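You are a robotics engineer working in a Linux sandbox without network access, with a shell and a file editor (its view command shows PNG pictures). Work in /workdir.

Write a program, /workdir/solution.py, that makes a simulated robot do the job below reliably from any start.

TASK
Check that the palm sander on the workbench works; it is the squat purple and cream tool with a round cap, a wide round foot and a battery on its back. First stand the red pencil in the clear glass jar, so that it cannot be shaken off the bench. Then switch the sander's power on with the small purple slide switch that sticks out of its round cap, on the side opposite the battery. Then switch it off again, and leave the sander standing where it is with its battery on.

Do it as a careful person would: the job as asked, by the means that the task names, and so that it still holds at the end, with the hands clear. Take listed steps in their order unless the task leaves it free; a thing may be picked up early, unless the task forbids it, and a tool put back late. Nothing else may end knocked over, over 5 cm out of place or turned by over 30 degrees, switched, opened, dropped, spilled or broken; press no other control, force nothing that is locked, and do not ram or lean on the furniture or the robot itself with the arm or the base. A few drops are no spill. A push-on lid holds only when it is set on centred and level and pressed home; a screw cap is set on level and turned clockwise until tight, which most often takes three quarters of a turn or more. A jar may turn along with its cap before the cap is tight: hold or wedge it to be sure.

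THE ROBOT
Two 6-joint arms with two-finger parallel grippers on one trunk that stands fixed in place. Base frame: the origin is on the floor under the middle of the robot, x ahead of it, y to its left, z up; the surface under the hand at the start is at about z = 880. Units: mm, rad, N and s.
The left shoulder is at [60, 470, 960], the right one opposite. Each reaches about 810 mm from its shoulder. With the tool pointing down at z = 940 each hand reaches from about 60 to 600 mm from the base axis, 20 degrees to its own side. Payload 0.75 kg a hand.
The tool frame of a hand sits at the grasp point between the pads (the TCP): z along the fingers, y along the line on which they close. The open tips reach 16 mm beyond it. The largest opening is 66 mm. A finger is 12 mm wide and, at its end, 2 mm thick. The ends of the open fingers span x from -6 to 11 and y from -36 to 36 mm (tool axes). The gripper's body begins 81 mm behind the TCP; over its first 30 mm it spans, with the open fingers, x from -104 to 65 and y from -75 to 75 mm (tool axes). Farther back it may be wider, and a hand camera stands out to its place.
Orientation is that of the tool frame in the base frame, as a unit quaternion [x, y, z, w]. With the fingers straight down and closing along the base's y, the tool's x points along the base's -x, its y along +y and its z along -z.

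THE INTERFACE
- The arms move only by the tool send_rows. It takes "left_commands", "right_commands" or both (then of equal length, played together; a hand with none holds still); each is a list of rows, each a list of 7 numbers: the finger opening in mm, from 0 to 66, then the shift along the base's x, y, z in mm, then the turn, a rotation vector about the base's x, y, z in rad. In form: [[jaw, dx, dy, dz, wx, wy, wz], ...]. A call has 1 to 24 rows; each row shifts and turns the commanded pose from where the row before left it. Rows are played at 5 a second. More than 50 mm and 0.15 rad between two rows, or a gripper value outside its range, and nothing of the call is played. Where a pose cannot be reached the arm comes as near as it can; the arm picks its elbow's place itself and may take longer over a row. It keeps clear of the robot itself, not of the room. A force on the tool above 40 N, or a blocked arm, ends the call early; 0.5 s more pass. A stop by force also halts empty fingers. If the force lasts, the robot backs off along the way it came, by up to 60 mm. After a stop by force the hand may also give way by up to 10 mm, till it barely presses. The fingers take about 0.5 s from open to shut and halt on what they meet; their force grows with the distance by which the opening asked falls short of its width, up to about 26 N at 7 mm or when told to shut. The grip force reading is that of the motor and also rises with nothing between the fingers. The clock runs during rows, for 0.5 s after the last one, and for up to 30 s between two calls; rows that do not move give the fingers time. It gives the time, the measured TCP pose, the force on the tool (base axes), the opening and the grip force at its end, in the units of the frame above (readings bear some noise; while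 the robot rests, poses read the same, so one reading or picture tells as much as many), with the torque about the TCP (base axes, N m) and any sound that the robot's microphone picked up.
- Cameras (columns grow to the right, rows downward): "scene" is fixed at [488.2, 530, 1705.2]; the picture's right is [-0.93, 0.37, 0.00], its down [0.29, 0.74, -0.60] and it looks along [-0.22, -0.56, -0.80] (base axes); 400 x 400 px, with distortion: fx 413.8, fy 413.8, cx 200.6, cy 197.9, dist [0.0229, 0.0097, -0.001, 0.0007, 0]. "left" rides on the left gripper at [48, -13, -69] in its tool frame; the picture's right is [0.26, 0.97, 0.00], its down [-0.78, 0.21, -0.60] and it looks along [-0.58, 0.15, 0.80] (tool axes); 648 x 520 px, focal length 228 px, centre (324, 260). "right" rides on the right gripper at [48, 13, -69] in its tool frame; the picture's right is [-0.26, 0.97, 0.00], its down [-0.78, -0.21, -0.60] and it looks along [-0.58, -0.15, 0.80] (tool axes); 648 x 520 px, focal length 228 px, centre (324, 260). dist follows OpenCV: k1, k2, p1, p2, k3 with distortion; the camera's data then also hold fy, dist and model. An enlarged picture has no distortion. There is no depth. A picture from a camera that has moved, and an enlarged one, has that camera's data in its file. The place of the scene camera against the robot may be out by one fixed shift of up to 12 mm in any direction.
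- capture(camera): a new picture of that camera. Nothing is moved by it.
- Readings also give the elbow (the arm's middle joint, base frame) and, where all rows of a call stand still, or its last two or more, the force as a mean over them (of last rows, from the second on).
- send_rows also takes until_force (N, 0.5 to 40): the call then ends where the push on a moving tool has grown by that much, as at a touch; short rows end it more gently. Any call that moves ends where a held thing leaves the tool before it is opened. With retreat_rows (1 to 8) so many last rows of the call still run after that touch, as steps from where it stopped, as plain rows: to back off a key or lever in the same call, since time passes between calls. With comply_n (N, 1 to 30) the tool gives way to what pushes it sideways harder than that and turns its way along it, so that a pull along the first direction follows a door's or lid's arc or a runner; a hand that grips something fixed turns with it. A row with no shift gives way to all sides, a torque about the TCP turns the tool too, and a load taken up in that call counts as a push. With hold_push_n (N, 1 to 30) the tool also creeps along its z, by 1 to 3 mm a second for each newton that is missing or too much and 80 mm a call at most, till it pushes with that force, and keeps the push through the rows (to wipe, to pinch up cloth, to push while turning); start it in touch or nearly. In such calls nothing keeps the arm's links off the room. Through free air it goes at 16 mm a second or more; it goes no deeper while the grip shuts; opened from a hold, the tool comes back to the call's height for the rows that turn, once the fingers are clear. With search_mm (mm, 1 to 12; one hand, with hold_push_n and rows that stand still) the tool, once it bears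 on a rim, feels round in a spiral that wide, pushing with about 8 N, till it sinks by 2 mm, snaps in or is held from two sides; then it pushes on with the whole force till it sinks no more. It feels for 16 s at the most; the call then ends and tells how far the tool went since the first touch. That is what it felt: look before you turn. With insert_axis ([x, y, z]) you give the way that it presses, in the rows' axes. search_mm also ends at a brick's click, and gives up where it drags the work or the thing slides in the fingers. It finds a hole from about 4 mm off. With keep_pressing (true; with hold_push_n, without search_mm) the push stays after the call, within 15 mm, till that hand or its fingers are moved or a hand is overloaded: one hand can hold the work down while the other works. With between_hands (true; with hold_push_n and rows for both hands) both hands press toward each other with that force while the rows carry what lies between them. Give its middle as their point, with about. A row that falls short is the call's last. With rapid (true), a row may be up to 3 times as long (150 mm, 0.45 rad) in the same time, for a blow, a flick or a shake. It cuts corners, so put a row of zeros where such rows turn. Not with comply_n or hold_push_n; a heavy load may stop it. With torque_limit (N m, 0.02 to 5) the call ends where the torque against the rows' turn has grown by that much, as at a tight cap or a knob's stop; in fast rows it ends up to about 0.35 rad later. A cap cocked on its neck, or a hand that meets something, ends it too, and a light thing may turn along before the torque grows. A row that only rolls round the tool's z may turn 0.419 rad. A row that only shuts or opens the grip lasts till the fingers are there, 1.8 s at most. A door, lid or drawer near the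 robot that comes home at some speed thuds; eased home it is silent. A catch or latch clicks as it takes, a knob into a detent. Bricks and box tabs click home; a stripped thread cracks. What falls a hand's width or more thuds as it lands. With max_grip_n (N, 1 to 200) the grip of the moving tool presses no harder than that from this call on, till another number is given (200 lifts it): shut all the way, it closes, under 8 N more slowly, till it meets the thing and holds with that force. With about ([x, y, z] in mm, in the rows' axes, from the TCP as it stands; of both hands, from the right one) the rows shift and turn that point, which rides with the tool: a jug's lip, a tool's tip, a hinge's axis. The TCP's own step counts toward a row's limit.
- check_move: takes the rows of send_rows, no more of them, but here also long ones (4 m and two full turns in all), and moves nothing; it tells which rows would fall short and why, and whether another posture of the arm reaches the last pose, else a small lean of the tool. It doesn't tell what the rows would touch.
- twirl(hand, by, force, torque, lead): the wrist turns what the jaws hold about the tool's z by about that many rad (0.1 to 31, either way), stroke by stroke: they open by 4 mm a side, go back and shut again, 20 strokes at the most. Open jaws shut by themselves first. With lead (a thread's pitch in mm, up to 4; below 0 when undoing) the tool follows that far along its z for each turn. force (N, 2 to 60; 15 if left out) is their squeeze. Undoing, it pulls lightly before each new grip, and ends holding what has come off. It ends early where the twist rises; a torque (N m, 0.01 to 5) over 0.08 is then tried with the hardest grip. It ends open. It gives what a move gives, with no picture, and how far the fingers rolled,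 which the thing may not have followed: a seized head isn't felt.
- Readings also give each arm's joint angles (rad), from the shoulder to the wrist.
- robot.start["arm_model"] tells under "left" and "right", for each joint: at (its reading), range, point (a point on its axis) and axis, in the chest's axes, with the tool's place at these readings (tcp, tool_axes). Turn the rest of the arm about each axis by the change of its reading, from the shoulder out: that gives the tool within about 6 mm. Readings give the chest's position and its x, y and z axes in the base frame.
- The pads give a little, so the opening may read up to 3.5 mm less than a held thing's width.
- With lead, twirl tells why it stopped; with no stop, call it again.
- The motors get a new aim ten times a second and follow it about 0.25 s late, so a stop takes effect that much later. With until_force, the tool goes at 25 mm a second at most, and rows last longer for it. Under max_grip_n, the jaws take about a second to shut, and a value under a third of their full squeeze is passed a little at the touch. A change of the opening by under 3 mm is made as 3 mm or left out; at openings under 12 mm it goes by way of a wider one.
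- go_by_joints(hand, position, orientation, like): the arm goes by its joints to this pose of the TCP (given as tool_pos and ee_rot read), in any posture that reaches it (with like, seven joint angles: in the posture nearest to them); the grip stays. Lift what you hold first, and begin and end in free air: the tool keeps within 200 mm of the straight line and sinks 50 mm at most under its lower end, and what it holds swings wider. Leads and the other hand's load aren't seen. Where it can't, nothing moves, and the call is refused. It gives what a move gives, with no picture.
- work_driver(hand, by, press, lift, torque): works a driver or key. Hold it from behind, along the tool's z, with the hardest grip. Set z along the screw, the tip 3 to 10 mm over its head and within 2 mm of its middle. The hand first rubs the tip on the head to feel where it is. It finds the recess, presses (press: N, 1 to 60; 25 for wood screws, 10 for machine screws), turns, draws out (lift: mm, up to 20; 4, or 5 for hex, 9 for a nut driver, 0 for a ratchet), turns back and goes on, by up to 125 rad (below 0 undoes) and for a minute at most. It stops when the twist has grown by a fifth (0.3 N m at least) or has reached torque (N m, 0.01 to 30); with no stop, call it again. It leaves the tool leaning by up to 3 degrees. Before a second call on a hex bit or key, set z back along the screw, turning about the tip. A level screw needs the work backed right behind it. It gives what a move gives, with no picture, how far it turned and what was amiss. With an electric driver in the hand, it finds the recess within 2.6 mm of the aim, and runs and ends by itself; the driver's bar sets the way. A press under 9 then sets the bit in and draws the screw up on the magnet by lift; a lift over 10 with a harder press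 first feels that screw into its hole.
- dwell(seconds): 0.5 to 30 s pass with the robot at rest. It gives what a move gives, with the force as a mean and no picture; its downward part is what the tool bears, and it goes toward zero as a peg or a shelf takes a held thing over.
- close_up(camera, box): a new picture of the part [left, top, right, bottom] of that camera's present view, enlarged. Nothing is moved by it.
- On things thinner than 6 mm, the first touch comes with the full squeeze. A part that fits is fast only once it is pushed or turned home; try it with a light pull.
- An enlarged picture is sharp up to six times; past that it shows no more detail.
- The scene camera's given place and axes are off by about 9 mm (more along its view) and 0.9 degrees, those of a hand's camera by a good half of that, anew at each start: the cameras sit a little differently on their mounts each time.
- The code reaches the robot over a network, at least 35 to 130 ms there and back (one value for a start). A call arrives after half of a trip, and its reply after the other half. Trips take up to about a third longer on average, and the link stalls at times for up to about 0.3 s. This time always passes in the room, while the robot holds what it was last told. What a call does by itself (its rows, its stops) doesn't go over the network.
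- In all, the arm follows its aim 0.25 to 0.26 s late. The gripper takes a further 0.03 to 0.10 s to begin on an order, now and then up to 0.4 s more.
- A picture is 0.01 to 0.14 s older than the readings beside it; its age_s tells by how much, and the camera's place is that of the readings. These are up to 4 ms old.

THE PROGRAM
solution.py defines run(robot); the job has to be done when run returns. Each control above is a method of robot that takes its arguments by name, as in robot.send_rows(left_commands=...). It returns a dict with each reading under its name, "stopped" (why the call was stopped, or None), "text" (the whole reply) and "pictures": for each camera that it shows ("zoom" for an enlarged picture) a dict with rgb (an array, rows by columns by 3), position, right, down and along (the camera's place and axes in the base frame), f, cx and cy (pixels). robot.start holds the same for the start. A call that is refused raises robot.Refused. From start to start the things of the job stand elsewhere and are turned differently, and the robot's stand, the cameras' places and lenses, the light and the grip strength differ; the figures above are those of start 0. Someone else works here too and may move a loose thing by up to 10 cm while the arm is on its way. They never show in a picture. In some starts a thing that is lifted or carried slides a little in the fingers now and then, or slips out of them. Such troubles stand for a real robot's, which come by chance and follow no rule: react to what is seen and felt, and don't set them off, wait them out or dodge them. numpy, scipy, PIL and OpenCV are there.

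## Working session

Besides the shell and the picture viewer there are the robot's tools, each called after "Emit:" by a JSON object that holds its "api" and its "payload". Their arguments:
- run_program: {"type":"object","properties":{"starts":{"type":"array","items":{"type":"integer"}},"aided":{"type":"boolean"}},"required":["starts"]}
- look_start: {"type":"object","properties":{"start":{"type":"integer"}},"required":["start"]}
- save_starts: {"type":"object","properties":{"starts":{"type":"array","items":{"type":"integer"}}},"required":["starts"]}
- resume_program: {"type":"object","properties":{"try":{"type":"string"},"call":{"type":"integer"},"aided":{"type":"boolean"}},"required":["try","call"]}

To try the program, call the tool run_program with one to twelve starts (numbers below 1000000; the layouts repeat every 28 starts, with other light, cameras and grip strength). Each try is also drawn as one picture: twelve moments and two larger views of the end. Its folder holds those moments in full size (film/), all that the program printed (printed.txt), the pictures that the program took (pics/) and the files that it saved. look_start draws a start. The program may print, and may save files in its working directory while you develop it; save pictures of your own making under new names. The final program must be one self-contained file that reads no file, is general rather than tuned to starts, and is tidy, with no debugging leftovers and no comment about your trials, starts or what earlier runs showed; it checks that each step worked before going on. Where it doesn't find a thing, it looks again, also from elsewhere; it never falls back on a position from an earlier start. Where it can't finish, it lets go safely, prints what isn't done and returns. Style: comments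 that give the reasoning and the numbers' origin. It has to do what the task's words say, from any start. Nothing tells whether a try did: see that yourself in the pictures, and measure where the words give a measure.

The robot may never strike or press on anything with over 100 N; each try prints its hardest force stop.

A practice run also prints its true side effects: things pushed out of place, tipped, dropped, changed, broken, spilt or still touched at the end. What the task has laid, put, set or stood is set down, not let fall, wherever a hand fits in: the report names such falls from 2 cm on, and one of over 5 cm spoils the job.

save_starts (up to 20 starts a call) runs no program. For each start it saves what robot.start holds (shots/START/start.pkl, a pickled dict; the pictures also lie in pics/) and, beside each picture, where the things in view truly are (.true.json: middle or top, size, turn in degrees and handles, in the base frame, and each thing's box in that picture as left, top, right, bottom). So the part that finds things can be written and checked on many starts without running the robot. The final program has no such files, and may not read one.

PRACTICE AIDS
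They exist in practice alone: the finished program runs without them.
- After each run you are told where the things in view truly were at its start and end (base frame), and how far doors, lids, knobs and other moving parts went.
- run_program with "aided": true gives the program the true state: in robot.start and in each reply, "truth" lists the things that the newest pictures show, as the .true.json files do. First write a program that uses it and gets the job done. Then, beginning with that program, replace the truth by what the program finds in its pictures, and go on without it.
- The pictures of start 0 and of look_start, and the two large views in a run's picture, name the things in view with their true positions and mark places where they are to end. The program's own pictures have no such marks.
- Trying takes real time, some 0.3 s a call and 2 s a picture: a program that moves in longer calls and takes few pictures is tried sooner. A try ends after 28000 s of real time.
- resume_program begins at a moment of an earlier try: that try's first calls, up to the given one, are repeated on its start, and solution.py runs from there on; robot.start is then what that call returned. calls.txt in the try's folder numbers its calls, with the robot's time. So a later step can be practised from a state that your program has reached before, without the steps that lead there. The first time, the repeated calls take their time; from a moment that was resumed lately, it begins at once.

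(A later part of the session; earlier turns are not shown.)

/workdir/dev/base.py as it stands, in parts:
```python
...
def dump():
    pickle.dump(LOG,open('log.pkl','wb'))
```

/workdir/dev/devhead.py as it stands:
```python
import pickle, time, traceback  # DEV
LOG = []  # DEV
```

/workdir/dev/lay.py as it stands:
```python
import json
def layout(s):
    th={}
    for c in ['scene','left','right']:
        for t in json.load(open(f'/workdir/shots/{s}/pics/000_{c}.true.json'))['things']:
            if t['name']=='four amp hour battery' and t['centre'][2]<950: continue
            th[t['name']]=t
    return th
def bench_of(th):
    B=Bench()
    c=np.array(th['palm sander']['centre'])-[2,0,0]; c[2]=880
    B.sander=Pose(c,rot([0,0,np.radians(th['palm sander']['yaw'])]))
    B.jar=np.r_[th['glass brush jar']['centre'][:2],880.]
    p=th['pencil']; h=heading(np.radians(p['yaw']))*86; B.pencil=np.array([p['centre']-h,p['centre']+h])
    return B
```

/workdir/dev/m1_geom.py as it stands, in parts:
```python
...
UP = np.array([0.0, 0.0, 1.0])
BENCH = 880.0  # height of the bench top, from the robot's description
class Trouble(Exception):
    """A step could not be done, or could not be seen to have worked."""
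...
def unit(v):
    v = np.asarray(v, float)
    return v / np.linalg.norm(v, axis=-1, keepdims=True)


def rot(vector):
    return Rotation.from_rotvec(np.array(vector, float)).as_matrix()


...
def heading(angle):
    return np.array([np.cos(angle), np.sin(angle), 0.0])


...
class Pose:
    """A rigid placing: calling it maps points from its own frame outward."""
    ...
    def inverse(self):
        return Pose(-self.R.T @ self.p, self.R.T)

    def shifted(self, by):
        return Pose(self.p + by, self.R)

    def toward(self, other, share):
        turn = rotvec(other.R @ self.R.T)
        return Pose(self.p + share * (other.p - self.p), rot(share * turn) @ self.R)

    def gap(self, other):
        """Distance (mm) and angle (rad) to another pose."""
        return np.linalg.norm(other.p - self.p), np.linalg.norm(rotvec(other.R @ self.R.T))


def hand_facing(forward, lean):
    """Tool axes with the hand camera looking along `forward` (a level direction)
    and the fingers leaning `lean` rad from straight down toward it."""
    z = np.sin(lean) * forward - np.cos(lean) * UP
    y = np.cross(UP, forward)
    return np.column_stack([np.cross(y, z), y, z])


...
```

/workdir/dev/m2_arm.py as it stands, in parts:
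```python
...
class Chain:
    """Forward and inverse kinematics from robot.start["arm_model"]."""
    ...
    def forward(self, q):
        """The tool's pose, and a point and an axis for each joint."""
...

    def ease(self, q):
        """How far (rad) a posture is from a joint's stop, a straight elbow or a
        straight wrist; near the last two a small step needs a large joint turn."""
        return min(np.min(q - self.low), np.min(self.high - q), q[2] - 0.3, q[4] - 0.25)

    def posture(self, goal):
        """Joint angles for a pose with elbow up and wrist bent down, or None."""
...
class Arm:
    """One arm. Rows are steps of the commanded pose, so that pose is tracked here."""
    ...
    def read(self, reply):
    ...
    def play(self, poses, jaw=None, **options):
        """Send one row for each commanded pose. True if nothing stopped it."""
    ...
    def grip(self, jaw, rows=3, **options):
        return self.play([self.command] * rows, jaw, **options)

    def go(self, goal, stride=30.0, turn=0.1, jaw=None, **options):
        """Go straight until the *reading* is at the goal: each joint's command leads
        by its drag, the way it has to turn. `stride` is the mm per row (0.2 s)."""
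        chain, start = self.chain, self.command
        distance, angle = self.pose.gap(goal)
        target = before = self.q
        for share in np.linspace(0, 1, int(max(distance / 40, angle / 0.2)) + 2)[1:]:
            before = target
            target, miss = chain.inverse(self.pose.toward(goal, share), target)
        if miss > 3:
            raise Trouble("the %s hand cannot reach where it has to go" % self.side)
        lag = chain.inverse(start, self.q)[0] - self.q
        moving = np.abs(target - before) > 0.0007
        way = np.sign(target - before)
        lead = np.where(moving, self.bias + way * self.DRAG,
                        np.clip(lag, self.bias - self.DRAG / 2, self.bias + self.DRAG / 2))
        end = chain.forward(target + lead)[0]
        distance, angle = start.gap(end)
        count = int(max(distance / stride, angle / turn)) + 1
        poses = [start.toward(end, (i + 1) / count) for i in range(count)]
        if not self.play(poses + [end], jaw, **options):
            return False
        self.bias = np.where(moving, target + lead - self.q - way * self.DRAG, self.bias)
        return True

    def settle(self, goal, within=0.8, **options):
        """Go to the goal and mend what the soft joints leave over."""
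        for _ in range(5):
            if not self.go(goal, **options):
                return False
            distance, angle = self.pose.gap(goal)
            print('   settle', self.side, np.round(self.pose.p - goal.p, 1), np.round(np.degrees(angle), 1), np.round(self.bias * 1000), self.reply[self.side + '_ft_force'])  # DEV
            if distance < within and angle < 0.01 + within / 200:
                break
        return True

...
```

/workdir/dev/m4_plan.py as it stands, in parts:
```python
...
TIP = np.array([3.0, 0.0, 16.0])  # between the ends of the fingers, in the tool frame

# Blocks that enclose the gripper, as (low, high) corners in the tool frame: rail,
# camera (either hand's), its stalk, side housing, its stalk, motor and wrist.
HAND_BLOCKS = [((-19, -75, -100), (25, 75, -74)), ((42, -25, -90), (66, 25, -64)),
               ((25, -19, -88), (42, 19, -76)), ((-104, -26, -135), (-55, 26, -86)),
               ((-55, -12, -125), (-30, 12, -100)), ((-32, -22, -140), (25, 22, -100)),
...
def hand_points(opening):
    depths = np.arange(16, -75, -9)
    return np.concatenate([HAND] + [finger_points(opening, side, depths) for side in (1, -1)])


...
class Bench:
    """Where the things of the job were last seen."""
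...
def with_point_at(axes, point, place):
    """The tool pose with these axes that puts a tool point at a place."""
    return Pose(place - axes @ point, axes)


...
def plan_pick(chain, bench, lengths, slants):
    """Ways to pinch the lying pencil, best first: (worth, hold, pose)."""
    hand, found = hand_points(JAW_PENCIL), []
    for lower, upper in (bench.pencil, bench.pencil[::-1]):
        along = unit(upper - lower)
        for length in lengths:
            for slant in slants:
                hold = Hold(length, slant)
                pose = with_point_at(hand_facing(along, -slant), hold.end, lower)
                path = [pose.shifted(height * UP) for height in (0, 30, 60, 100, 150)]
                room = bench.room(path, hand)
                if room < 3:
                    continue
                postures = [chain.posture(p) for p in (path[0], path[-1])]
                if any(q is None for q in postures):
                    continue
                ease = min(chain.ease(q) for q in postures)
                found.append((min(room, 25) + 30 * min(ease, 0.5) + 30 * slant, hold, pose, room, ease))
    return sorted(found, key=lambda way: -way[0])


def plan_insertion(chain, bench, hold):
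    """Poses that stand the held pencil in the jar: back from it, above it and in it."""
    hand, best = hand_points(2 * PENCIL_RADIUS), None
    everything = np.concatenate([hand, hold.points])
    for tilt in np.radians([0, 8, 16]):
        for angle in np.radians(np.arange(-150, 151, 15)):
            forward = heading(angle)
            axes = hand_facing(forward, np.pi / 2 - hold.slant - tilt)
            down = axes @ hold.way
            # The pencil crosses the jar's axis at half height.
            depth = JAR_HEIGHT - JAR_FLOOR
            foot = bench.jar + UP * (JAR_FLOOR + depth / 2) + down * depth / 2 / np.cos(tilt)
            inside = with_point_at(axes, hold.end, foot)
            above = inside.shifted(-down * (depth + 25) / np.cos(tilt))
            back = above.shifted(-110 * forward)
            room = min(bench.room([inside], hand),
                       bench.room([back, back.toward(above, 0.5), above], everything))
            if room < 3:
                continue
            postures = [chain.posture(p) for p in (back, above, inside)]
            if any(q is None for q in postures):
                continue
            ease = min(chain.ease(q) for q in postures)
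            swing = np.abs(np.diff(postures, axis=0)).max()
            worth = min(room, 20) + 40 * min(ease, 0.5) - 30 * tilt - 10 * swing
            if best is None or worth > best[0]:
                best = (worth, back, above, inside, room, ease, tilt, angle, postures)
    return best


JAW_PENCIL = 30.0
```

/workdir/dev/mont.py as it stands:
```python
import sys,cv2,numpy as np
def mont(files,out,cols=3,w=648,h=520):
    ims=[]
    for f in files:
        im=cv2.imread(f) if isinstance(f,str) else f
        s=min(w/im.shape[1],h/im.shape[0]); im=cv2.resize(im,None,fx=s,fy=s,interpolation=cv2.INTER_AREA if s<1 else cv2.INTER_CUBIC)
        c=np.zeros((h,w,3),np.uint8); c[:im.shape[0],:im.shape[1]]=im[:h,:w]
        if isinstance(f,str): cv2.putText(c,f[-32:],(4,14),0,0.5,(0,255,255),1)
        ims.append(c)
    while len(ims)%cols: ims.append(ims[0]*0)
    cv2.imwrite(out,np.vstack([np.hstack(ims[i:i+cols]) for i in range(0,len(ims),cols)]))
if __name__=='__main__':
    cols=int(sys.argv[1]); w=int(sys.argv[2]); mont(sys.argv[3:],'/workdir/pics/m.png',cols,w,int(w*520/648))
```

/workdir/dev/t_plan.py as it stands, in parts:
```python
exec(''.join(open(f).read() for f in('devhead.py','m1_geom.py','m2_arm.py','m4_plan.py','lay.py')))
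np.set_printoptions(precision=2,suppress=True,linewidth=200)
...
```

View /workdir/pics/m.png

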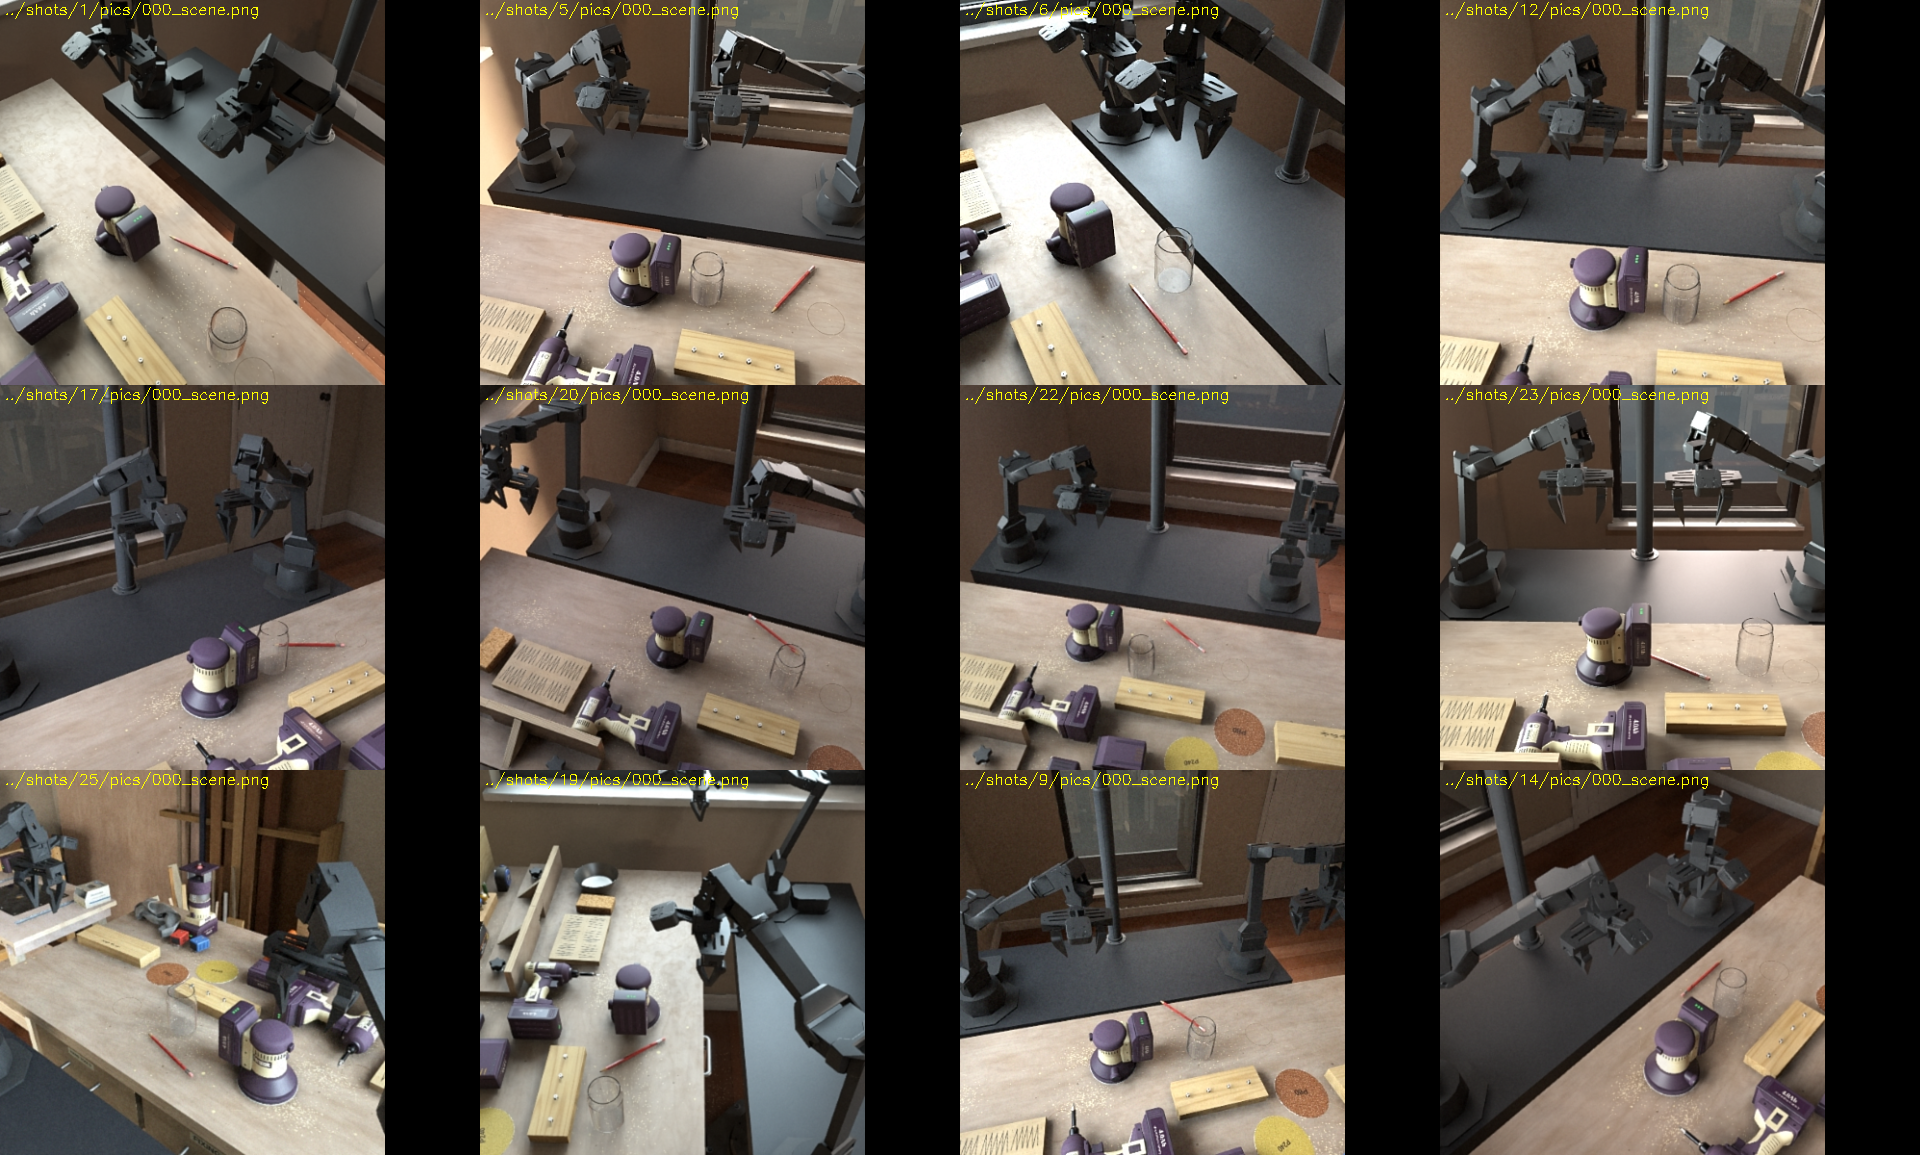

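```bash
cd /workdir/dev; python3 - <<'E'
s=open('m2_arm.py').read()
s=s.replace('''    def settle(self''','''    def swing(self, target):
        """Commanded poses, a row apart, that turn all joints evenly to a posture."""
        start = self.chain.inverse(self.command, self.q)[0]
        return self.chain.path(start, target + self.bias + np.sign(target - self.q) * self.DRAG)

    def settle(self''')
s=s.replace('''    def ease(self, q):''','''    def path(self, start, end):
        """Poses along an even turn of all joints, inside a row's 50 mm and 0.15 rad."""
        poses = [self.forward(q)[0] for q in np.linspace(start, end, 13)]
        steps = np.array([a.gap(b) for a, b in zip(poses, poses[1:])]) / [35, 0.12]
        count = int(max(12 * steps.max(), np.abs(end - start).max() / 0.12)) + 2
        return [self.forward(q)[0] for q in np.linspace(start, end, count)[1:]]

    def ease(self, q):''')
s=s.replace('''    def go(self, goal''','''    def press(self, force, rows=4, step=(0, 0, 0), jaw=None):
        """Bear down with about that force, shifting by `step` in each row."""
        before = self.pose
        poses = [self.command.shifted((i + 1) * np.array(step)) for i in range(rows)]
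        done = self.play(poses, jaw, hold_push_n=force, insert_axis=(-UP).tolist())
        if done:  # The robot has moved its own command down about as far as the tool sank.
            self.command = self.command.shifted(UP * (self.pose.p[2] - before.p[2]))
        return done

    def go(self, goal''')
open('m2_arm.py','w').write(s)

s=open('m4_plan.py').read()
s=s.replace('''# Blocks that enclose the gripper, as (low, high) corners in the tool frame: rail,
# camera (either hand's), its stalk, side housing, its stalk, motor and wrist.
HAND_BLOCKS = [((-19, -75, -100), (25, 75, -74)), ((42, -25, -90), (66, 25, -64)),
               ((25, -19, -88), (42, 19, -76)), ((-104, -26, -135), (-55, 26, -86)),''','''# Blocks that enclose the left gripper, as (low, high) corners in the tool frame:
# rail, camera, its stalk, side housing, its stalk, motor and wrist.
HAND_BLOCKS = [((-19, -75, -100), (25, 75, -74)), ((42, -25, -90), (66, 0, -64)),
               ((25, -19, -88), (42, -7, -76)), ((-104, -26, -135), (-55, 26, -86)),''')
s=s.replace("found.append((min(room, 25) + 30 * min(ease, 0.5) + 30 * slant, hold, pose, room, ease))","""worth = min(room, 25) + 30 * min(ease, 0.5) + 30 * slant - 0.1 * abs(length - 135)
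                found.append((worth, hold, pose, room, ease))""")
s=s.replace("            worth = min(room, 20) + 40 * min(ease, 0.5) - 30 * tilt - 10 * swing\n","""            overhang = max(0, bench.jar[0] - 30 - back.p[0])
            worth = min(room, 20) + 40 * min(ease, 0.5) - 30 * tilt - 10 * swing - 0.1 * overhang
""")
s=s.replace("JAW_PENCIL = 30.0","""JAW_PENCIL = 30.0


def viewpoints(chain, target, distance, near):
    \"\"\"Poses from which the hand camera sees the target past the fingers, those
    nearest to the posture `near` first.\"\"\"
    aim = np.array([48, 0, -69]) + distance * np.array([-np.sin(0.2), 0, np.cos(0.2)])
    found = []
    for angle in np.radians(np.arange(0, 360, 30)):
        for lean in np.radians([-45, -30, -15, 0, 15]):
            pose = with_point_at(hand_facing(heading(angle), lean), aim, target)
            q = chain.posture(pose) if pose.p[2] > BENCH + 200 else None
            if q is not None:
                found.append((np.abs(q - near).sum() + 4 * abs(lean + 0.2), pose))
    return [pose for _, pose in sorted(found, key=lambda f: f[0])]


SWITCH = np.array([44.0, -4.4, 121.0])


def plan_switch(chain, bench):
    \"\"\"Tool axes and the tips' place (sander frame) for pinching the switch.\"\"\"
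    for lean in np.radians([20, 30, 40, 50, 60, 70]):
        axes = hand_facing(np.array([-1.0, 0, 0]), lean)
        corner = np.array([43.5, -4.4, np.interp(lean, [0.35, 0.9], [115, 122])])
        pinch = with_point_at(axes, TIP - [5, 0, 0], corner)
        away = pinch.shifted([45, 0, 55])
        postures = [chain.posture(bench.sander @ p) for p in (pinch, away)]
        if all(q is not None and chain.ease(q) > 0.3 for q in postures):
            return pinch, away
    return None
""")
open('m4_plan.py','w').write(s)
E
cat > t_plan2.py <<'E'
exec(''.join(open(f).read() for f in('devhead.py','m1_geom.py','m2_arm.py','m4_plan.py','lay.py')))
np.set_printoptions(precision=2,suppress=True,linewidth=200)
for s in range(28):
    d=pickle.load(open(f'../shots/{s}/start.pkl','rb')); C=Chain(d,'left'); R=Chain(d,'right'); B=bench_of(layout(s))
    P=plan_switch(R,B)
    V=viewpoints(C,np.array([380,170,880.]),370,C.at)
    V2=viewpoints(R,B.sander([0,0,70]),260,R.at)
    print(s,B.sander.p,P and (np.degrees(np.arccos(-P[0].R[2,2])).round(),R.posture(B.sander@P[0])),len(V),V[0].p,V[0].R[:,2],len(V2),V2 and V2[0].p)
E
python3 t_plan2.py
```

```text
0 [450. -30. 880.] (np.float64(20.0), array([ 0.69,  0.52,  1.02,  0.27,  1.37, -0.9 ])) 24 [ 405.68  214.48 1170.22] [-0.13 -0.22 -0.97] 8 [ 450.   -119.74 1112.75]
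1 [450. -80. 880.] (np.float64(20.0), array([ 0.61,  0.4 ,  1.22,  0.29,  1.32, -1.  ])) 24 [ 405.68  214.48 1170.22] [-0.13 -0.22 -0.97] 12 [ 405.29 -105.81 1128.54]
2 [400. -80. 880.] (np.float64(20.0), array([ 0.68,  0.26,  1.44,  0.29,  1.23, -0.96])) 24 [ 329.68  257.15 1157.02] [ 0.13 -0.22 -0.97] 19 [ 400.   -124.56 1130.43]
3 [ 400. -130.  880.] (np.float64(20.0), array([ 0.58,  0.16,  1.58,  0.31,  1.22, -1.07])) 24 [ 329.68  257.15 1157.02] [ 0.13 -0.22 -0.97] 24 [ 422.28 -168.59 1130.43]
4 [450. -80. 880.] (np.float64(20.0), array([ 0.61,  0.4 ,  1.23,  0.29,  1.32, -1.  ])) 24 [ 329.68  257.15 1157.02] [ 0.13 -0.22 -0.97] 12 [ 405.29 -105.81 1128.54]
5 [450. -30. 880.] (np.float64(20.0), array([ 0.69,  0.53,  1.02,  0.27,  1.37, -0.9 ])) 24 [ 405.68  214.48 1170.22] [-0.13 -0.22 -0.97] 8 [ 450.   -119.74 1112.75]
6 [400. -30. 880.] (np.float64(20.0), array([ 0.76,  0.37,  1.26,  0.26,  1.27, -0.86])) 24 [ 405.68  214.48 1170.22] [-0.13 -0.22 -0.97] 13 [ 355.29  -55.81 1128.54]
7 [400. -30. 880.] (np.float64(20.0), array([ 0.76,  0.37,  1.27,  0.26,  1.27, -0.86])) 24 [ 405.68  214.48 1170.22] [-0.13 -0.22 -0.97] 13 [ 355.29  -55.81 1128.54]
8 [ 450. -130.  880.] (np.float64(20.0), array([ 0.52,  0.3 ,  1.38,  0.31,  1.3 , -1.11])) 24 [ 329.68  257.15 1157.02] [ 0.13 -0.22 -0.97] 19 [ 398.38 -130.   1128.54]
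9 [400. -80. 880.] (np.float64(20.0), array([ 0.68,  0.26,  1.44,  0.29,  1.23, -0.96])) 24 [ 329.68  257.15 1157.02] [ 0.13 -0.22 -0.97] 19 [ 400.   -124.56 1130.43]
10 [450. -30. 880.] (np.float64(20.0), array([ 0.69,  0.52,  1.02,  0.27,  1.37, -0.9 ])) 24 [ 405.68  214.48 1170.22] [-0.13 -0.22 -0.97] 8 [ 450.   -119.74 1112.75]
11 [550. -30. 880.] (np.float64(40.0), array([ 0.49,  0.76,  0.72,  0.62,  1.34, -1.13])) 24 [ 405.68  214.48 1170.22] [-0.13 -0.22 -0.97] 6 [ 505.13 -107.72 1112.75]
12 [400. -80. 880.] (np.float64(20.0), array([ 0.68,  0.26,  1.44,  0.29,  1.23, -0.96])) 24 [ 405.68  214.48 1170.22] [-0.13 -0.22 -0.97] 19 [ 348.38  -80.   1128.54]
13 [ 450. -130.  880.] (np.float64(20.0), array([ 0.52,  0.3 ,  1.38,  0.31,  1.3 , -1.11])) 24 [ 329.68  257.15 1157.02] [ 0.13 -0.22 -0.97] 19 [ 398.38 -130.   1128.54]
14 [400. -80. 880.] (np.float64(20.0), array([ 0.68,  0.26,  1.44,  0.29,  1.23, -0.96])) 24 [ 405.68  214.48 1170.22] [-0.13 -0.22 -0.97] 19 [ 400.   -124.56 1130.43]
15 [400. -80. 880.] (np.float64(20.0), array([ 0.68,  0.26,  1.44,  0.29,  1.23, -0.96])) 24 [ 329.68  257.15 1157.02] [ 0.13 -0.22 -0.97] 19 [ 400.   -124.56 1130.43]
16 [500. -80. 880.] (np.float64(20.0), array([ 0.56,  0.57,  0.94,  0.3 ,  1.45, -1.03])) 24 [ 405.68  214.48 1170.22] [-0.13 -0.22 -0.97] 8 [ 500.   -169.74 1112.75]
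17 [400. -80. 880.] (np.float64(20.0), array([ 0.68,  0.26,  1.44,  0.29,  1.23, -0.96])) 24 [ 405.68  214.48 1170.22] [-0.13 -0.22 -0.97] 19 [ 400.   -124.56 1130.43]
18 [ 450. -130.  880.] (np.float64(20.0), array([ 0.52,  0.3 ,  1.37,  0.31,  1.3 , -1.11])) 24 [ 329.68  257.15 1157.02] [ 0.13 -0.22 -0.97] 19 [ 450.   -174.56 1130.43]
19 [450.  70. 880.] (np.float64(30.0), array([ 0.79,  0.76,  0.66,  0.37,  1.35, -0.8 ])) 24 [ 380.    221.36 1170.22] [-0.   -0.26 -0.97] 4 [ 450.    -58.81 1083.98]
20 [400. -30. 880.] (np.float64(20.0), array([ 0.76,  0.37,  1.27,  0.26,  1.27, -0.86])) 24 [ 405.68  214.48 1170.22] [-0.13 -0.22 -0.97] 13 [ 374.19  -74.71 1128.54]
21 [450.  70. 880.] (np.float64(30.0), array([ 0.79,  0.76,  0.65,  0.37,  1.36, -0.8 ])) 24 [ 380.    221.36 1170.22] [-0.   -0.26 -0.97] 4 [ 450.    -58.81 1083.98]
22 [450. -80. 880.] (np.float64(20.0), array([ 0.61,  0.4 ,  1.22,  0.29,  1.32, -1.  ])) 24 [ 329.68  257.15 1157.02] [ 0.13 -0.22 -0.97] 12 [ 427.72 -118.59 1130.43]
23 [400. -80. 880.] (np.float64(20.0), array([ 0.68,  0.26,  1.44,  0.29,  1.23, -0.96])) 24 [ 405.68  214.48 1170.22] [-0.13 -0.22 -0.97] 19 [ 400.   -124.56 1130.43]
24 [450. -80. 880.] (np.float64(20.0), array([ 0.61,  0.4 ,  1.22,  0.29,  1.32, -1.  ])) 24 [ 329.68  257.15 1157.02] [ 0.13 -0.22 -0.97] 12 [ 427.72 -118.59 1130.43]
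25 [400. -80. 880.] (np.float64(20.0), array([ 0.68,  0.26,  1.44,  0.29,  1.23, -0.96])) 24 [ 329.68  257.15 1157.02] [ 0.13 -0.22 -0.97] 19 [ 400.   -124.56 1130.43]
26 [400. -30. 880.] (np.float64(20.0), array([ 0.76,  0.37,  1.26,  0.26,  1.27, -0.86])) 24 [ 405.68  214.48 1170.22] [-0.13 -0.22 -0.97] 13 [ 355.29  -55.81 1128.54]
27 [450. -80. 880.] (np.float64(20.0), array([ 0.61,  0.4 ,  1.22,  0.29,  1.32, -1.  ])) 24 [ 329.68  257.15 1157.02] [ 0.13 -0.22 -0.97] 12 [ 405.29 -105.81 1128.54]
```

```bash
cd /workdir/dev; cat > build.py <<'E'
import sys
files=sys.argv[1:]
open('/workdir/solution.py','w').write(''.join(open('/workdir/dev/'+f).read() for f in files))
E
cat > e6.py <<'E'

np.set_printoptions(precision=1, suppress=True, linewidth=200)
T = {}
def truth(r):
    for t in r.get('truth', []):
        if t['name'] == 'four amp hour battery' and t['centre'][2] < 950: continue
        T[t['name']] = t
def tr(tag, A):
    r = A.robot.capture(camera='scene'); truth(r); r = A.reply
    print(tag, r['time_s'], [(n, T[n]['centre'], T[n].get('yaw'), T[n].get('tilt')) for n in ('pencil', 'glass brush jar', 'palm sander') if n in T], 'tool', A.pose.p, 'open', A.opening, r[A.side + '_ft_force'], r['stopped'], [l for l in r['text'].split('\n') if l.startswith('heard')])
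def shot(A, tag, box=None):
    r = A.robot.capture(camera=A.side) if box is None else A.robot.close_up(camera=A.side, box=box)
    truth(r)
    LOG.append((tag, A.side, list(r['pictures'].values())[0], A.reply, dict(T)))
def bench_of(th):
    B = Bench()
    c = np.array(th['palm sander']['centre']) - [2, 0, 0]; c[2] = 880
    B.sander = Pose(c, rot([0, 0, np.radians(th['palm sander']['yaw'])]))
    B.jar = np.r_[th['glass brush jar']['centre'][:2], 880.]
    p = th['pencil']; h = heading(np.radians(p['yaw'])) * 86; B.pencil = np.array([p['centre'] - h, p['centre'] + h])
    return B
def transit(A, B, goal, points, jaw=None):
    for lift in (0, 40, 80, 120):
        a = A.pose.shifted(lift * UP); b = goal.shifted(lift * UP)
        qa, m = A.chain.inverse(a, A.q); qb = A.chain.posture(b)
        if m > 1 or qb is None: continue
        path = A.chain.path(qa, qb)
        if B.room(path, points) > 5 and min(p(points)[:, 2].min() for p in path) > BENCH + 60: break
    else:
        raise Trouble('no way')
    print('transit lift', lift, len(path))
    if lift: A.go(a)
    A.play(A.swing(qb), jaw)
    A.settle(goal, within=3)
FREE = [124, 0, 524, 320]
def run(robot):
  try:
    truth(robot.start)
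    L, R = Arm(robot, 'left'), Arm(robot, 'right')
    if R.pose.p[1] > -300: R.go(Pose([300, -330, 1170], R.pose.R))
    V = viewpoints(L.chain, np.array([380, 170, 880.]), 370, L.q)
    transit(L, Bench(), V[0], hand_points(66))
    shot(L, 'survey', FREE); shot(L, 'full')
    for j in (50, 25):
        L.grip(j); shot(L, 'calib', [190, 160, 430, 352])
    tr('survey', L)
    for attempt in range(4):
        B = bench_of(T)
        W = plan_pick(L.chain, B, (145, 135, 125), np.radians([25, 15, 5, -5]))
        w, hold, pose, room, ease = W[0]; print('pick', hold.length, np.degrees(hold.slant), pose.p, room)
        transit(L, B, pose.shifted(150 * UP), hand_points(30), 30)
        shot(L, 'hover150', FREE); tr('hover150', L)
        if np.abs(bench_of(T).pencil - B.pencil).max() > 5: continue
        L.settle(pose.shifted(70 * UP), within=2); shot(L, 'hover70', FREE); tr('hover70', L)
        if np.abs(bench_of(T).pencil - B.pencil).max() > 5: L.go(pose.shifted(150 * UP)); continue
        L.settle(pose.shifted(20 * UP), within=1.2); shot(L, 'hover20', FREE); tr('hover20', L)
        if np.abs(bench_of(T).pencil - B.pencil).max() > 5: L.go(pose.shifted(150 * UP)); continue
        L.go(pose.shifted(7 * UP), stride=8); print('low', L.pose.p - pose.p)
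        L.press(2, 5); print('pressed', L.pose.p - pose.p, L.reply['left_ft_force']); shot(L, 'down', FREE)
        L.grip(0, rows=2); tr('shut', L); shot(L, 'shut', FREE)
        L.go(pose.shifted(40 * UP), stride=10); tr('lift', L); shot(L, 'lift', FREE)
        if L.opening < 3:
            L.go(pose.shifted(150 * UP), jaw=30); tr('missed', L); continue
        L.go(pose.shifted(150 * UP)); tr('up', L)
        B = bench_of(T)
        I = plan_insertion(L.chain, B, hold); _, back, above, inside = I[:4]
        print('insert', I[4:8])
        transit(L, B, back, np.concatenate([hand_points(8), hold.points]))
        tr('back', L); shot(L, 'back', FREE)
        if L.opening < 3:
            transit(L, B, V[0], hand_points(66), 66); shot(L, 'survey', FREE); tr('dropped', L); continue
        shift = bench_of(T).jar - B.jar; above = above.shifted(shift); inside = inside.shifted(shift)
        L.settle(above, within=2); tr('above', L); shot(L, 'above', FREE)
        L.go(above.toward(inside, 0.5), stride=15); tr('half', L); shot(L, 'half', FREE)
        L.go(inside.shifted(10 * UP), stride=15); tr('in', L); shot(L, 'in', FREE)
        L.press(2, 6); tr('floor', L); print(L.pose.p - inside.p)
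        L.grip(40); tr('open', L); shot(L, 'open', FREE)
        z = L.pose.R[:, 2].copy(); z[2] = 0
        L.go(L.pose.shifted(-60 * unit(z) + 40 * UP), stride=15); L.go(L.pose.shifted(100 * UP)); tr('away', L); shot(L, 'away', FREE)
        V2 = viewpoints(L.chain, B.jar + 80 * UP, 300, L.q)
        transit(L, B, V2[0], hand_points(66), 66); shot(L, 'check', FREE); tr('end', L)
        break
  finally:
    pickle.dump(LOG, open('log.pkl', 'wb'))
E
python3 build.py devhead.py m1_geom.py m2_arm.py m4_plan.py e6.py
```

```text
(no output)
```

Emit:
{"api": "run_program", "payload": {"starts": [1,2], "aided": true}}

```text
start 1: the program ran to its end; ended at 60 s after 63 calls; force stops 0; side effects: none; picture: runs/009_start1/film.png
truly, at the start (base frame, mm): pencil middle [344.0, 84.0, 884.0], turned -70.0 degrees; glass brush jar middle [447.0, 262.0, 934.0], turned -76.0 degrees; sander switch middle [446.0, -125.0, 1002.0], slid to 0.0 (shut 0.0, open 9.0); palm sander middle [452.0, -80.0, 951.0], turned -90.0 degrees; four amp hour battery middle [450.0, -5.0, 972.0], turned -90.0 degrees; medium sanding disc middle [450.0, -80.0, 881.0], turned -90.0 degrees; purple driver bit middle [605.0, -184.0, 909.0], turned to -0.0 degrees (shut 0.0, open 360.0); pine cleat middle [592.0, 160.0, 894.0], turned -90.0 degrees; purple driver trigger middle [661.0, -136.0, 911.0], slid to -0.0 (shut 0.0, open 8.0)
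truly, at the end (base frame, mm): pencil middle [451.0, 272.0, 961.0], turned -86.0 degrees; glass brush jar middle [447.0, 262.0, 934.0], turned -76.0 degrees; first cleat screw middle [592.0, 238.0, 909.0], slid to 8.0 (shut 0.0, open 8.0); second cleat screw middle [592.0, 186.0, 909.0], slid to 8.0 (shut 0.0, open 8.0); four amp hour battery middle [450.0, -5.0, 972.0], turned -90.0 degrees; third cleat screw middle [592.0, 134.0, 909.0], slid to 8.0 (shut 0.0, open 8.0); pine cleat middle [592.0, 160.0, 894.0], turned -90.0 degrees; fourth cleat screw middle [592.0, 82.0, 909.0], slid to 8.0 (shut 0.0, open 8.0); palm sander middle [452.0, -80.0, 951.0], turned -90.0 degrees; coarse sanding disc middle [630.0, 365.0, 881.0], turned -95.0 degrees; medium sanding disc middle [450.0, -80.0, 881.0], turned -90.0 degrees; purple driver bit middle [605.0, -184.0, 909.0], turned to -0.0 degrees (shut 0.0, open 360.0); pencilled plywood panel middle [630.0, -350.0, 889.0], turned -92.0 degrees; fine sanding disc middle [730.0, 260.0, 881.0], turned -70.0 degrees; sanding block middle [610.0, -507.0, 895.0], turned -6.0 degrees
truly, parts that move: sander switch slides from 0 (shut) to 9 (open) mm: 0 at the start, 0 to 0 on the way, 0 at the end; purple driver bit turns from 0 (shut) to 360 (open) degrees: -0 at the start, -0 to -0 on the way, -0 at the end; purple driver trigger slides from 0 (shut) to 8 (open) mm: -0 at the start, -0 to -0 on the way, -0 at the end; third cleat screw slides from 0 (shut) to 8 (open) mm: 8 at the start, 8 to 8 on the way, 8 at the end; fourth cleat screw slides from 0 (shut) to 8 (open) mm: 8 at the start, 8 to 8 on the way, 8 at the end; middle workbench drawer slides from 0 (shut) to 380 (open) mm: 0 at the start, 0 to 0 on the way,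 0 at the end; first cleat screw slides from 0 (shut) to 8 (open) mm: 8 at the start, 8 to 8 on the way, 8 at the end; second cleat screw slides from 0 (shut) to 8 (open) mm: 8 at the start, 8 to 8 on the way, 8 at the end
-9.8] None []
insert (np.float64(16.998471383644738), np.float64(0.66452090236723), np.float64(0.0), np.float64(-1.3089969389957472))
transit lift 0 36
   settle left [4.6 6.6 2.2] 1.5 [ 16. -23.  18.   5. -39. -20.] [7.4, 4.2, 0.3]
   settle left [ 1.2 -0.1  1.8] 0.7 [ 15. -24.  23.   2. -37. -12.] [14.6, 5.3, 5.4]
back 37.6 [('pencil', [425.0, 358.0, 1106.0], -82.0, 100), ('glass brush jar', [447.0, 262.0, 934.0], -76.0, 0), ('palm sander', [452.0, -80.0, 951.0], -90.0, 0)] tool [ 417.2  377.4 1157.6] open 5.5 [14.6, 5.3, 5.4] None []
   settle left [-4.2  0.  -0.9] 0.5 [ 15. -11.   5.  -3. -35.   3.] [-12.5, 2.2, -6.2]
   settle left [ 0.7 -0.5  0.5] 0.6 [ 15. -16.  14.   0. -41. -10.] [-11.5, 2.9, -6.1]
above 40.6 [('pencil', [451.0, 252.0, 1104.0], -93.0, 100), ('glass brush jar', [447.0, 262.0, 934.0], -76.0, 0), ('palm sander', [452.0, -80.0, 951.0], -90.0, 0)] tool [ 445.2  270.8 1156.3] open 5.5 [-11.5, 2.9, -6.1] None []
half 42.6 [('pencil', [452.0, 254.0, 1038.0], -89.0, 100), ('glass brush jar', [447.0, 262.0, 934.0], -76.0, 0), ('palm sander', [452.0, -80.0, 951.0], -90.0, 0)] tool [ 444.3  272.3 1091.3] open 5.5 [2.1, 1.8, 5.8] None []
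in 44.5 [('pencil', [452.0, 254.0, 985.0], -89.0, 100), ('glass brush jar', [447.0, 262.0, 934.0], -76.0, 0), ('palm sander', [452.0, -80.0, 951.0], -90.0, 0)] tool [ 442.7  271.7 1038.4] open 5.5 [1.3, 1.1, 5.5] None []
floor 46.8 [('pencil', [453.0, 254.0, 976.0], -88.0, 100), ('glass brush jar', [447.0, 262.0, 934.0], -76.0, 0), ('palm sander', [452.0, -80.0, 951.0], -90.0, 0)] tool [ 443.   271.4 1029.5] open 5.5 [2.4, 2.1, 6.1] None []
[-1.5  0.1 -0.3]
open 48.4 [('pencil', [451.0, 272.0, 961.0], -86.0, 118), ('glass brush jar', [447.0, 262.0, 934.0], -76.0, 0), ('palm sander', [452.0, -80.0, 951.0], -90.0, 0)] tool [ 442.9  271.2 1028.7] open 40.3 [3.1, 1.1, 4.2] None []
away 52.2 [('pencil', [451.0, 272.0, 961.0], -86.0, 118), ('glass brush jar', [447.0, 262.0, 934.0], -76.0, 0), ('palm sander', [452.0, -80.0, 951.0], -90.0, 0)] tool [ 429.1  327.1 1171. ] open 40.3 [-0.3, -1.3, -8.6] None []
transit lift 0 21
   settle left [-0.1 -5.   4.6] 1.1 [ -1. -31.  43.   9. -49.   2.] [8.1, -7.7, 7.9]
   settle left [-0.3 -1.2 -2.1] 0.3 [ -5. -33.  39.  12. -48.   0.] [14.6, -12.0, 13.4]
end 59.6 [('pencil', [451.0, 272.0, 961.0], -86.0, 118), ('glass brush jar', [447.0, 262.0, 934.0], -76.0, 0), ('palm sander', [452.0, -80.0, 951.0], -90.0, 0)] tool [ 399.7  260.8 1178.3] open 65.9 [14.6, -12.0, 13.4] None []

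start 2: the program ran to its end; ended at 61 s after 70 calls; force stops 0; side effects: none; picture: runs/009_start2/film.png
truly, at the start (base frame, mm): pencil middle [336.0, 248.0, 884.0], turned 168.0 degrees; glass brush jar middle [383.0, 84.0, 934.0], turned -15.0 degrees; sander switch middle [395.0, -125.0, 1002.0], slid to 0.0 (shut 0.0, open 9.0); four amp hour battery middle [400.0, -5.0, 972.0], turned -90.0 degrees; palm sander middle [402.0, -80.0, 951.0], turned -90.0 degrees; medium sanding disc middle [400.0, -80.0, 881.0], turned -90.0 degrees; purple driver bit middle [555.0, -184.0, 909.0], turned to -0.0 degrees (shut 0.0, open 360.0); coarse sanding disc middle [580.0, 365.0, 881.0], turned -95.0 degrees; thick pine board middle [590.0, 590.0, 897.0], turned -87.0 degrees; purple driver trigger middle [611.0, -136.0, 911.0], slid to -0.0 (shut 0.0, open 8.0)
truly, at the end (base frame, mm): pencil middle [394.0, 102.0, 969.0], turned 80.0 degrees; glass brush jar middle [383.0, 84.0, 934.0], turned -15.0 degrees; sander switch middle [395.0, -125.0, 1002.0], slid to 0.0 (shut 0.0, open 9.0); four amp hour battery middle [400.0, -5.0, 972.0], turned -90.0 degrees; palm sander middle [402.0, -80.0, 951.0], turned -90.0 degrees; fourth cleat screw middle [542.0, 82.0, 909.0], slid to 8.0 (shut 0.0, open 8.0); second cleat screw middle [542.0, 186.0, 909.0], slid to 8.0 (shut 0.0, open 8.0); pine cleat middle [542.0, 160.0, 894.0], turned -90.0 degrees; medium sanding disc middle [400.0, -80.0, 881.0], turned -90.0 degrees; first cleat screw middle [542.0, 238.0, 909.0], slid to 8.0 (shut 0.0, open 8.0); purple driver bit middle [555.0, -184.0, 909.0], turned to -0.0 degrees (shut 0.0, open 360.0); pencilled plywood panel middle [580.0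, -350.0, 889.0], turned -92.0 degrees; four amp hour battery middle [629.0, -12.0, 917.0], turned -90.0 degrees; sanding block middle [560.0, -507.0, 895.0], turned -6.0 degrees
truly, parts that move: sander switch slides from 0 (shut) to 9 (open) mm: 0 at the start, 0 to 0 on the way, 0 at the end; purple driver bit turns from 0 (shut) to 360 (open) degrees: -0 at the start, -0 to -0 on the way, -0 at the end; purple driver trigger slides from 0 (shut) to 8 (open) mm: -0 at the start, -0 to -0 on the way, -0 at the end; left workbench drawer slides from 0 (shut) to 380 (open) mm: 0 at the start, 0 to 0 on the way, 0 at the end; first cleat screw slides from 0 (shut) to 8 (open) mm: 8 at the start, 8 to 8 on the way, 8 at the end; second cleat screw slides from 0 (shut) to 8 (open) mm: 8 at the start, 8 to 8 on the way, 8 at the end; third cleat screw slides from 0 (shut) to 8 (open) mm: 8 at the start, 8 to 8 on the way, 8 at the end; fourth cleat screw slides from 0 (shut) to 8 (open) mm: 8 at the start, 8 to 8 on the way, 8 at the end
1.5, -1.8, -10.5] None []
insert (np.float64(16.998471383644738), np.float64(0.6095408513369427), np.float64(0.0), np.float64(-1.8325957145940461))
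transit lift 0 20
   settle left [ 5.2  2.1 -3.8] 1.3 [  0.  -6. -10.  -1.  -4.   1.] [-14.2, 3.4, -8.7]
   settle left [ 0.6 -0.  -0.8] 0.2 [  1.  -8. -12.  -3.  -1.   3.] [-4.7, 1.2, -8.2]
back 40.4 [('pencil', [416.0, 192.0, 1106.0], 93.0, 91), ('glass brush jar', [383.0, 84.0, 934.0], -15.0, 0), ('palm sander', [402.0, -80.0, 951.0], -90.0, 0)] tool [ 414.6  199.5 1155. ] open 5.3 [-4.7, 1.2, -8.2] None []
   settle left [-0.7  0.7 -0.5] 0.5 [  3.  -7. -17.  -8.  -6.  15.] [-14.6, 9.5, -6.6]
above 42.1 [('pencil', [386.0, 86.0, 1105.0], 66.0, 91), ('glass brush jar', [383.0, 84.0, 934.0], -15.0, 0), ('palm sander', [402.0, -80.0, 951.0], -90.0, 0)] tool [ 384.8   94.  1155.3] open 5.3 [-14.6, 9.5, -6.6] None []
half 44.0 [('pencil', [389.0, 83.0, 1041.0], 30.0, 90), ('glass brush jar', [383.0, 84.0, 934.0], -15.0, 0), ('palm sander', [402.0, -80.0, 951.0], -90.0, 0)] tool [ 385.1   91.5 1092.4] open 5.3 [1.7, 0.2, 5.3] None []
in 45.8 [('pencil', [392.0, 86.0, 989.0], 33.0, 91), ('glass brush jar', [383.0, 84.0, 934.0], -15.0, 0), ('palm sander', [402.0, -80.0, 951.0], -90.0, 0)] tool [ 387.2   94.2 1039.3] open 5.3 [2.1, -1.1, 5.9] None []
floor 47.7 [('pencil', [393.0, 86.0, 977.0], 27.0, 90), ('glass brush jar', [383.0, 84.0, 934.0], -15.0, 0), ('palm sander', [402.0, -80.0, 951.0], -90.0, 0)] tool [ 387.6   94.4 1027.8] open 5.3 [1.8, 1.1, 6.1] None []
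[ 2.1  1.1 -2. ]
open 49.2 [('pencil', [394.0, 102.0, 969.0], 80.0, 101), ('glass brush jar', [383.0, 84.0, 934.0], -15.0, 0), ('palm sander', [402.0, -80.0, 951.0], -90.0, 0)] tool [ 387.9   94.3 1026.9] open 40.3 [2.6, -0.5, 6.0] None []
away 53.0 [('pencil', [394.0, 102.0, 969.0], 80.0, 101), ('glass brush jar', [383.0, 84.0, 934.0], -15.0, 0), ('palm sander', [402.0, -80.0, 951.0], -90.0, 0)] tool [ 404.5  152.9 1163.1] open 40.3 [-1.0, -1.0, -9.1] None []
transit lift 0 21
   settle left [-0.5  0.8  8.1] 0.8 [  2. -32.  36.  -3. -34.  -1.] [-0.2, -0.5, -1.5]
   settle left [ 1.  -2.7 -7.1] 1.1 [  2. -49.  39.  -7. -39.   4.] [14.0, -22.8, 18.7]
   settle left [ 0.1  0.1 -1.7] 0.2 [  2. -45.  28. -10. -32.   6.] [10.1, -14.9, 8.7]
end 60.9 [('pencil', [394.0, 102.0, 969.0], 80.0, 101), ('glass brush jar', [383.0, 84.0, 934.0], -15.0, 0), ('palm sander', [402.0, -80.0, 951.0], -90.0, 0)] tool [ 342.4  107.6 1178.7] open 66.0 [10.1, -14.9, 8.7] None []
```

```bash
cd /workdir/dev; cat > showlog.py <<'E'
import sys,pickle,cv2,numpy as np
from mont import mont
import glob
def load(run): return pickle.load(open(glob.glob(f'/workdir/runs/{run}*/log.pkl')[0],'rb'))
if __name__=='__main__':
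    tags=sys.argv[1].split(','); cols=int(sys.argv[2]); w=int(sys.argv[3]); ims=[]
    for run in sys.argv[4:]:
        for d in sorted(glob.glob(f'/workdir/runs/{run}')):
          for e in pickle.load(open(d+'/log.pkl','rb')):
            if e[0] in tags or tags==['all']:
                im=e[2]['rgb'][...,::-1].copy(); cv2.putText(im,d.split('/')[-1]+' '+e[0],(4,20),0,.7,(0,255,255),2); ims.append(im)
    mont(ims,'/workdir/pics/m.png',cols,w,int(w*520/648))
E
python3 showlog.py survey,hover150,hover70,hover20,down,shut,lift,back,above,half,in,open,away,check 4 490 009_start1; grep -v settle ../runs/009_start1/printed.txt | head -14
```

```text
transit lift 0 10
survey 8.9 [('pencil', [344.0, 84.0, 884.0], -70.0, 0), ('glass brush jar', [447.0, 262.0, 934.0], -76.0, 0), ('palm sander', [452.0, -80.0, 951.0], -90.0, 0)] tool [ 406.9  217.  1171.9] open 25.0 [11.0, -4.9, 10.6] None []
pick 135 25.0 [324.6 137.4 893.6] 39.76525567070112
transit lift 0 9
hover150 13.8 [('pencil', [344.0, 84.0, 884.0], -70.0, 0), ('glass brush jar', [447.0, 262.0, 934.0], -76.0, 0), ('palm sander', [452.0, -80.0, 951.0], -90.0, 0)] tool [ 324.4  137.9 1043.5] open 30.0 [-9.9, 8.6, -4.0] None []
hover70 15.4 [('pencil', [344.0, 84.0, 884.0], -70.0, 0), ('glass brush jar', [447.0, 262.0, 934.0], -76.0, 0), ('palm sander', [452.0, -80.0, 951.0], -90.0, 0)] tool [324.5 138.5 963.3] open 30.0 [0.6, -1.9, 6.4] None []
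hover20 17.9 [('pencil', [344.0, 84.0, 884.0], -70.0, 0), ('glass brush jar', [447.0, 262.0, 934.0], -76.0, 0), ('palm sander', [452.0, -80.0, 951.0], -90.0, 0)] tool [324.5 136.5 914.2] open 30.0 [-8.8, 11.0, -1.5] None []
low [0.9 1.5 7.2]
pressed [0.9 2.2 2.1] [0.7, -1.7, 6.5]
shut 22.5 [('pencil', [352.0, 86.0, 884.0], -66.0, 18), ('glass brush jar', [447.0, 262.0, 934.0], -76.0, 0), ('palm sander', [452.0, -80.0, 951.0], -90.0, 0)] tool [326.  139.4 895.5] open 5.5 [1.5, -1.5, 6.8] None []
lift 24.8 [('pencil', [349.0, 82.0, 921.0], -67.0, 18), ('glass brush jar', [447.0, 262.0, 934.0], -76.0, 0), ('palm sander', [452.0, -80.0, 951.0], -90.0, 0)] tool [324.1 135.2 931.8] open 5.5 [0.0, 1.6, -10.0] None []
up 26.6 [('pencil', [346.0, 80.0, 1036.0], -68.0, 17), ('glass brush jar', [447.0, 262.0, 934.0], -76.0, 0), ('palm sander', [452.0, -80.0, 951.0], -90.0, 0)] tool [ 323.1  134.6 1044.6] open 5.5 [-1.3, -0.1, -9.8] None []
insert (np.float64(16.998471383644738), np.float64(0.66452090236723), np.float64(0.0), np.float64(-1.3089969389957472))
transit lift 0 36
```

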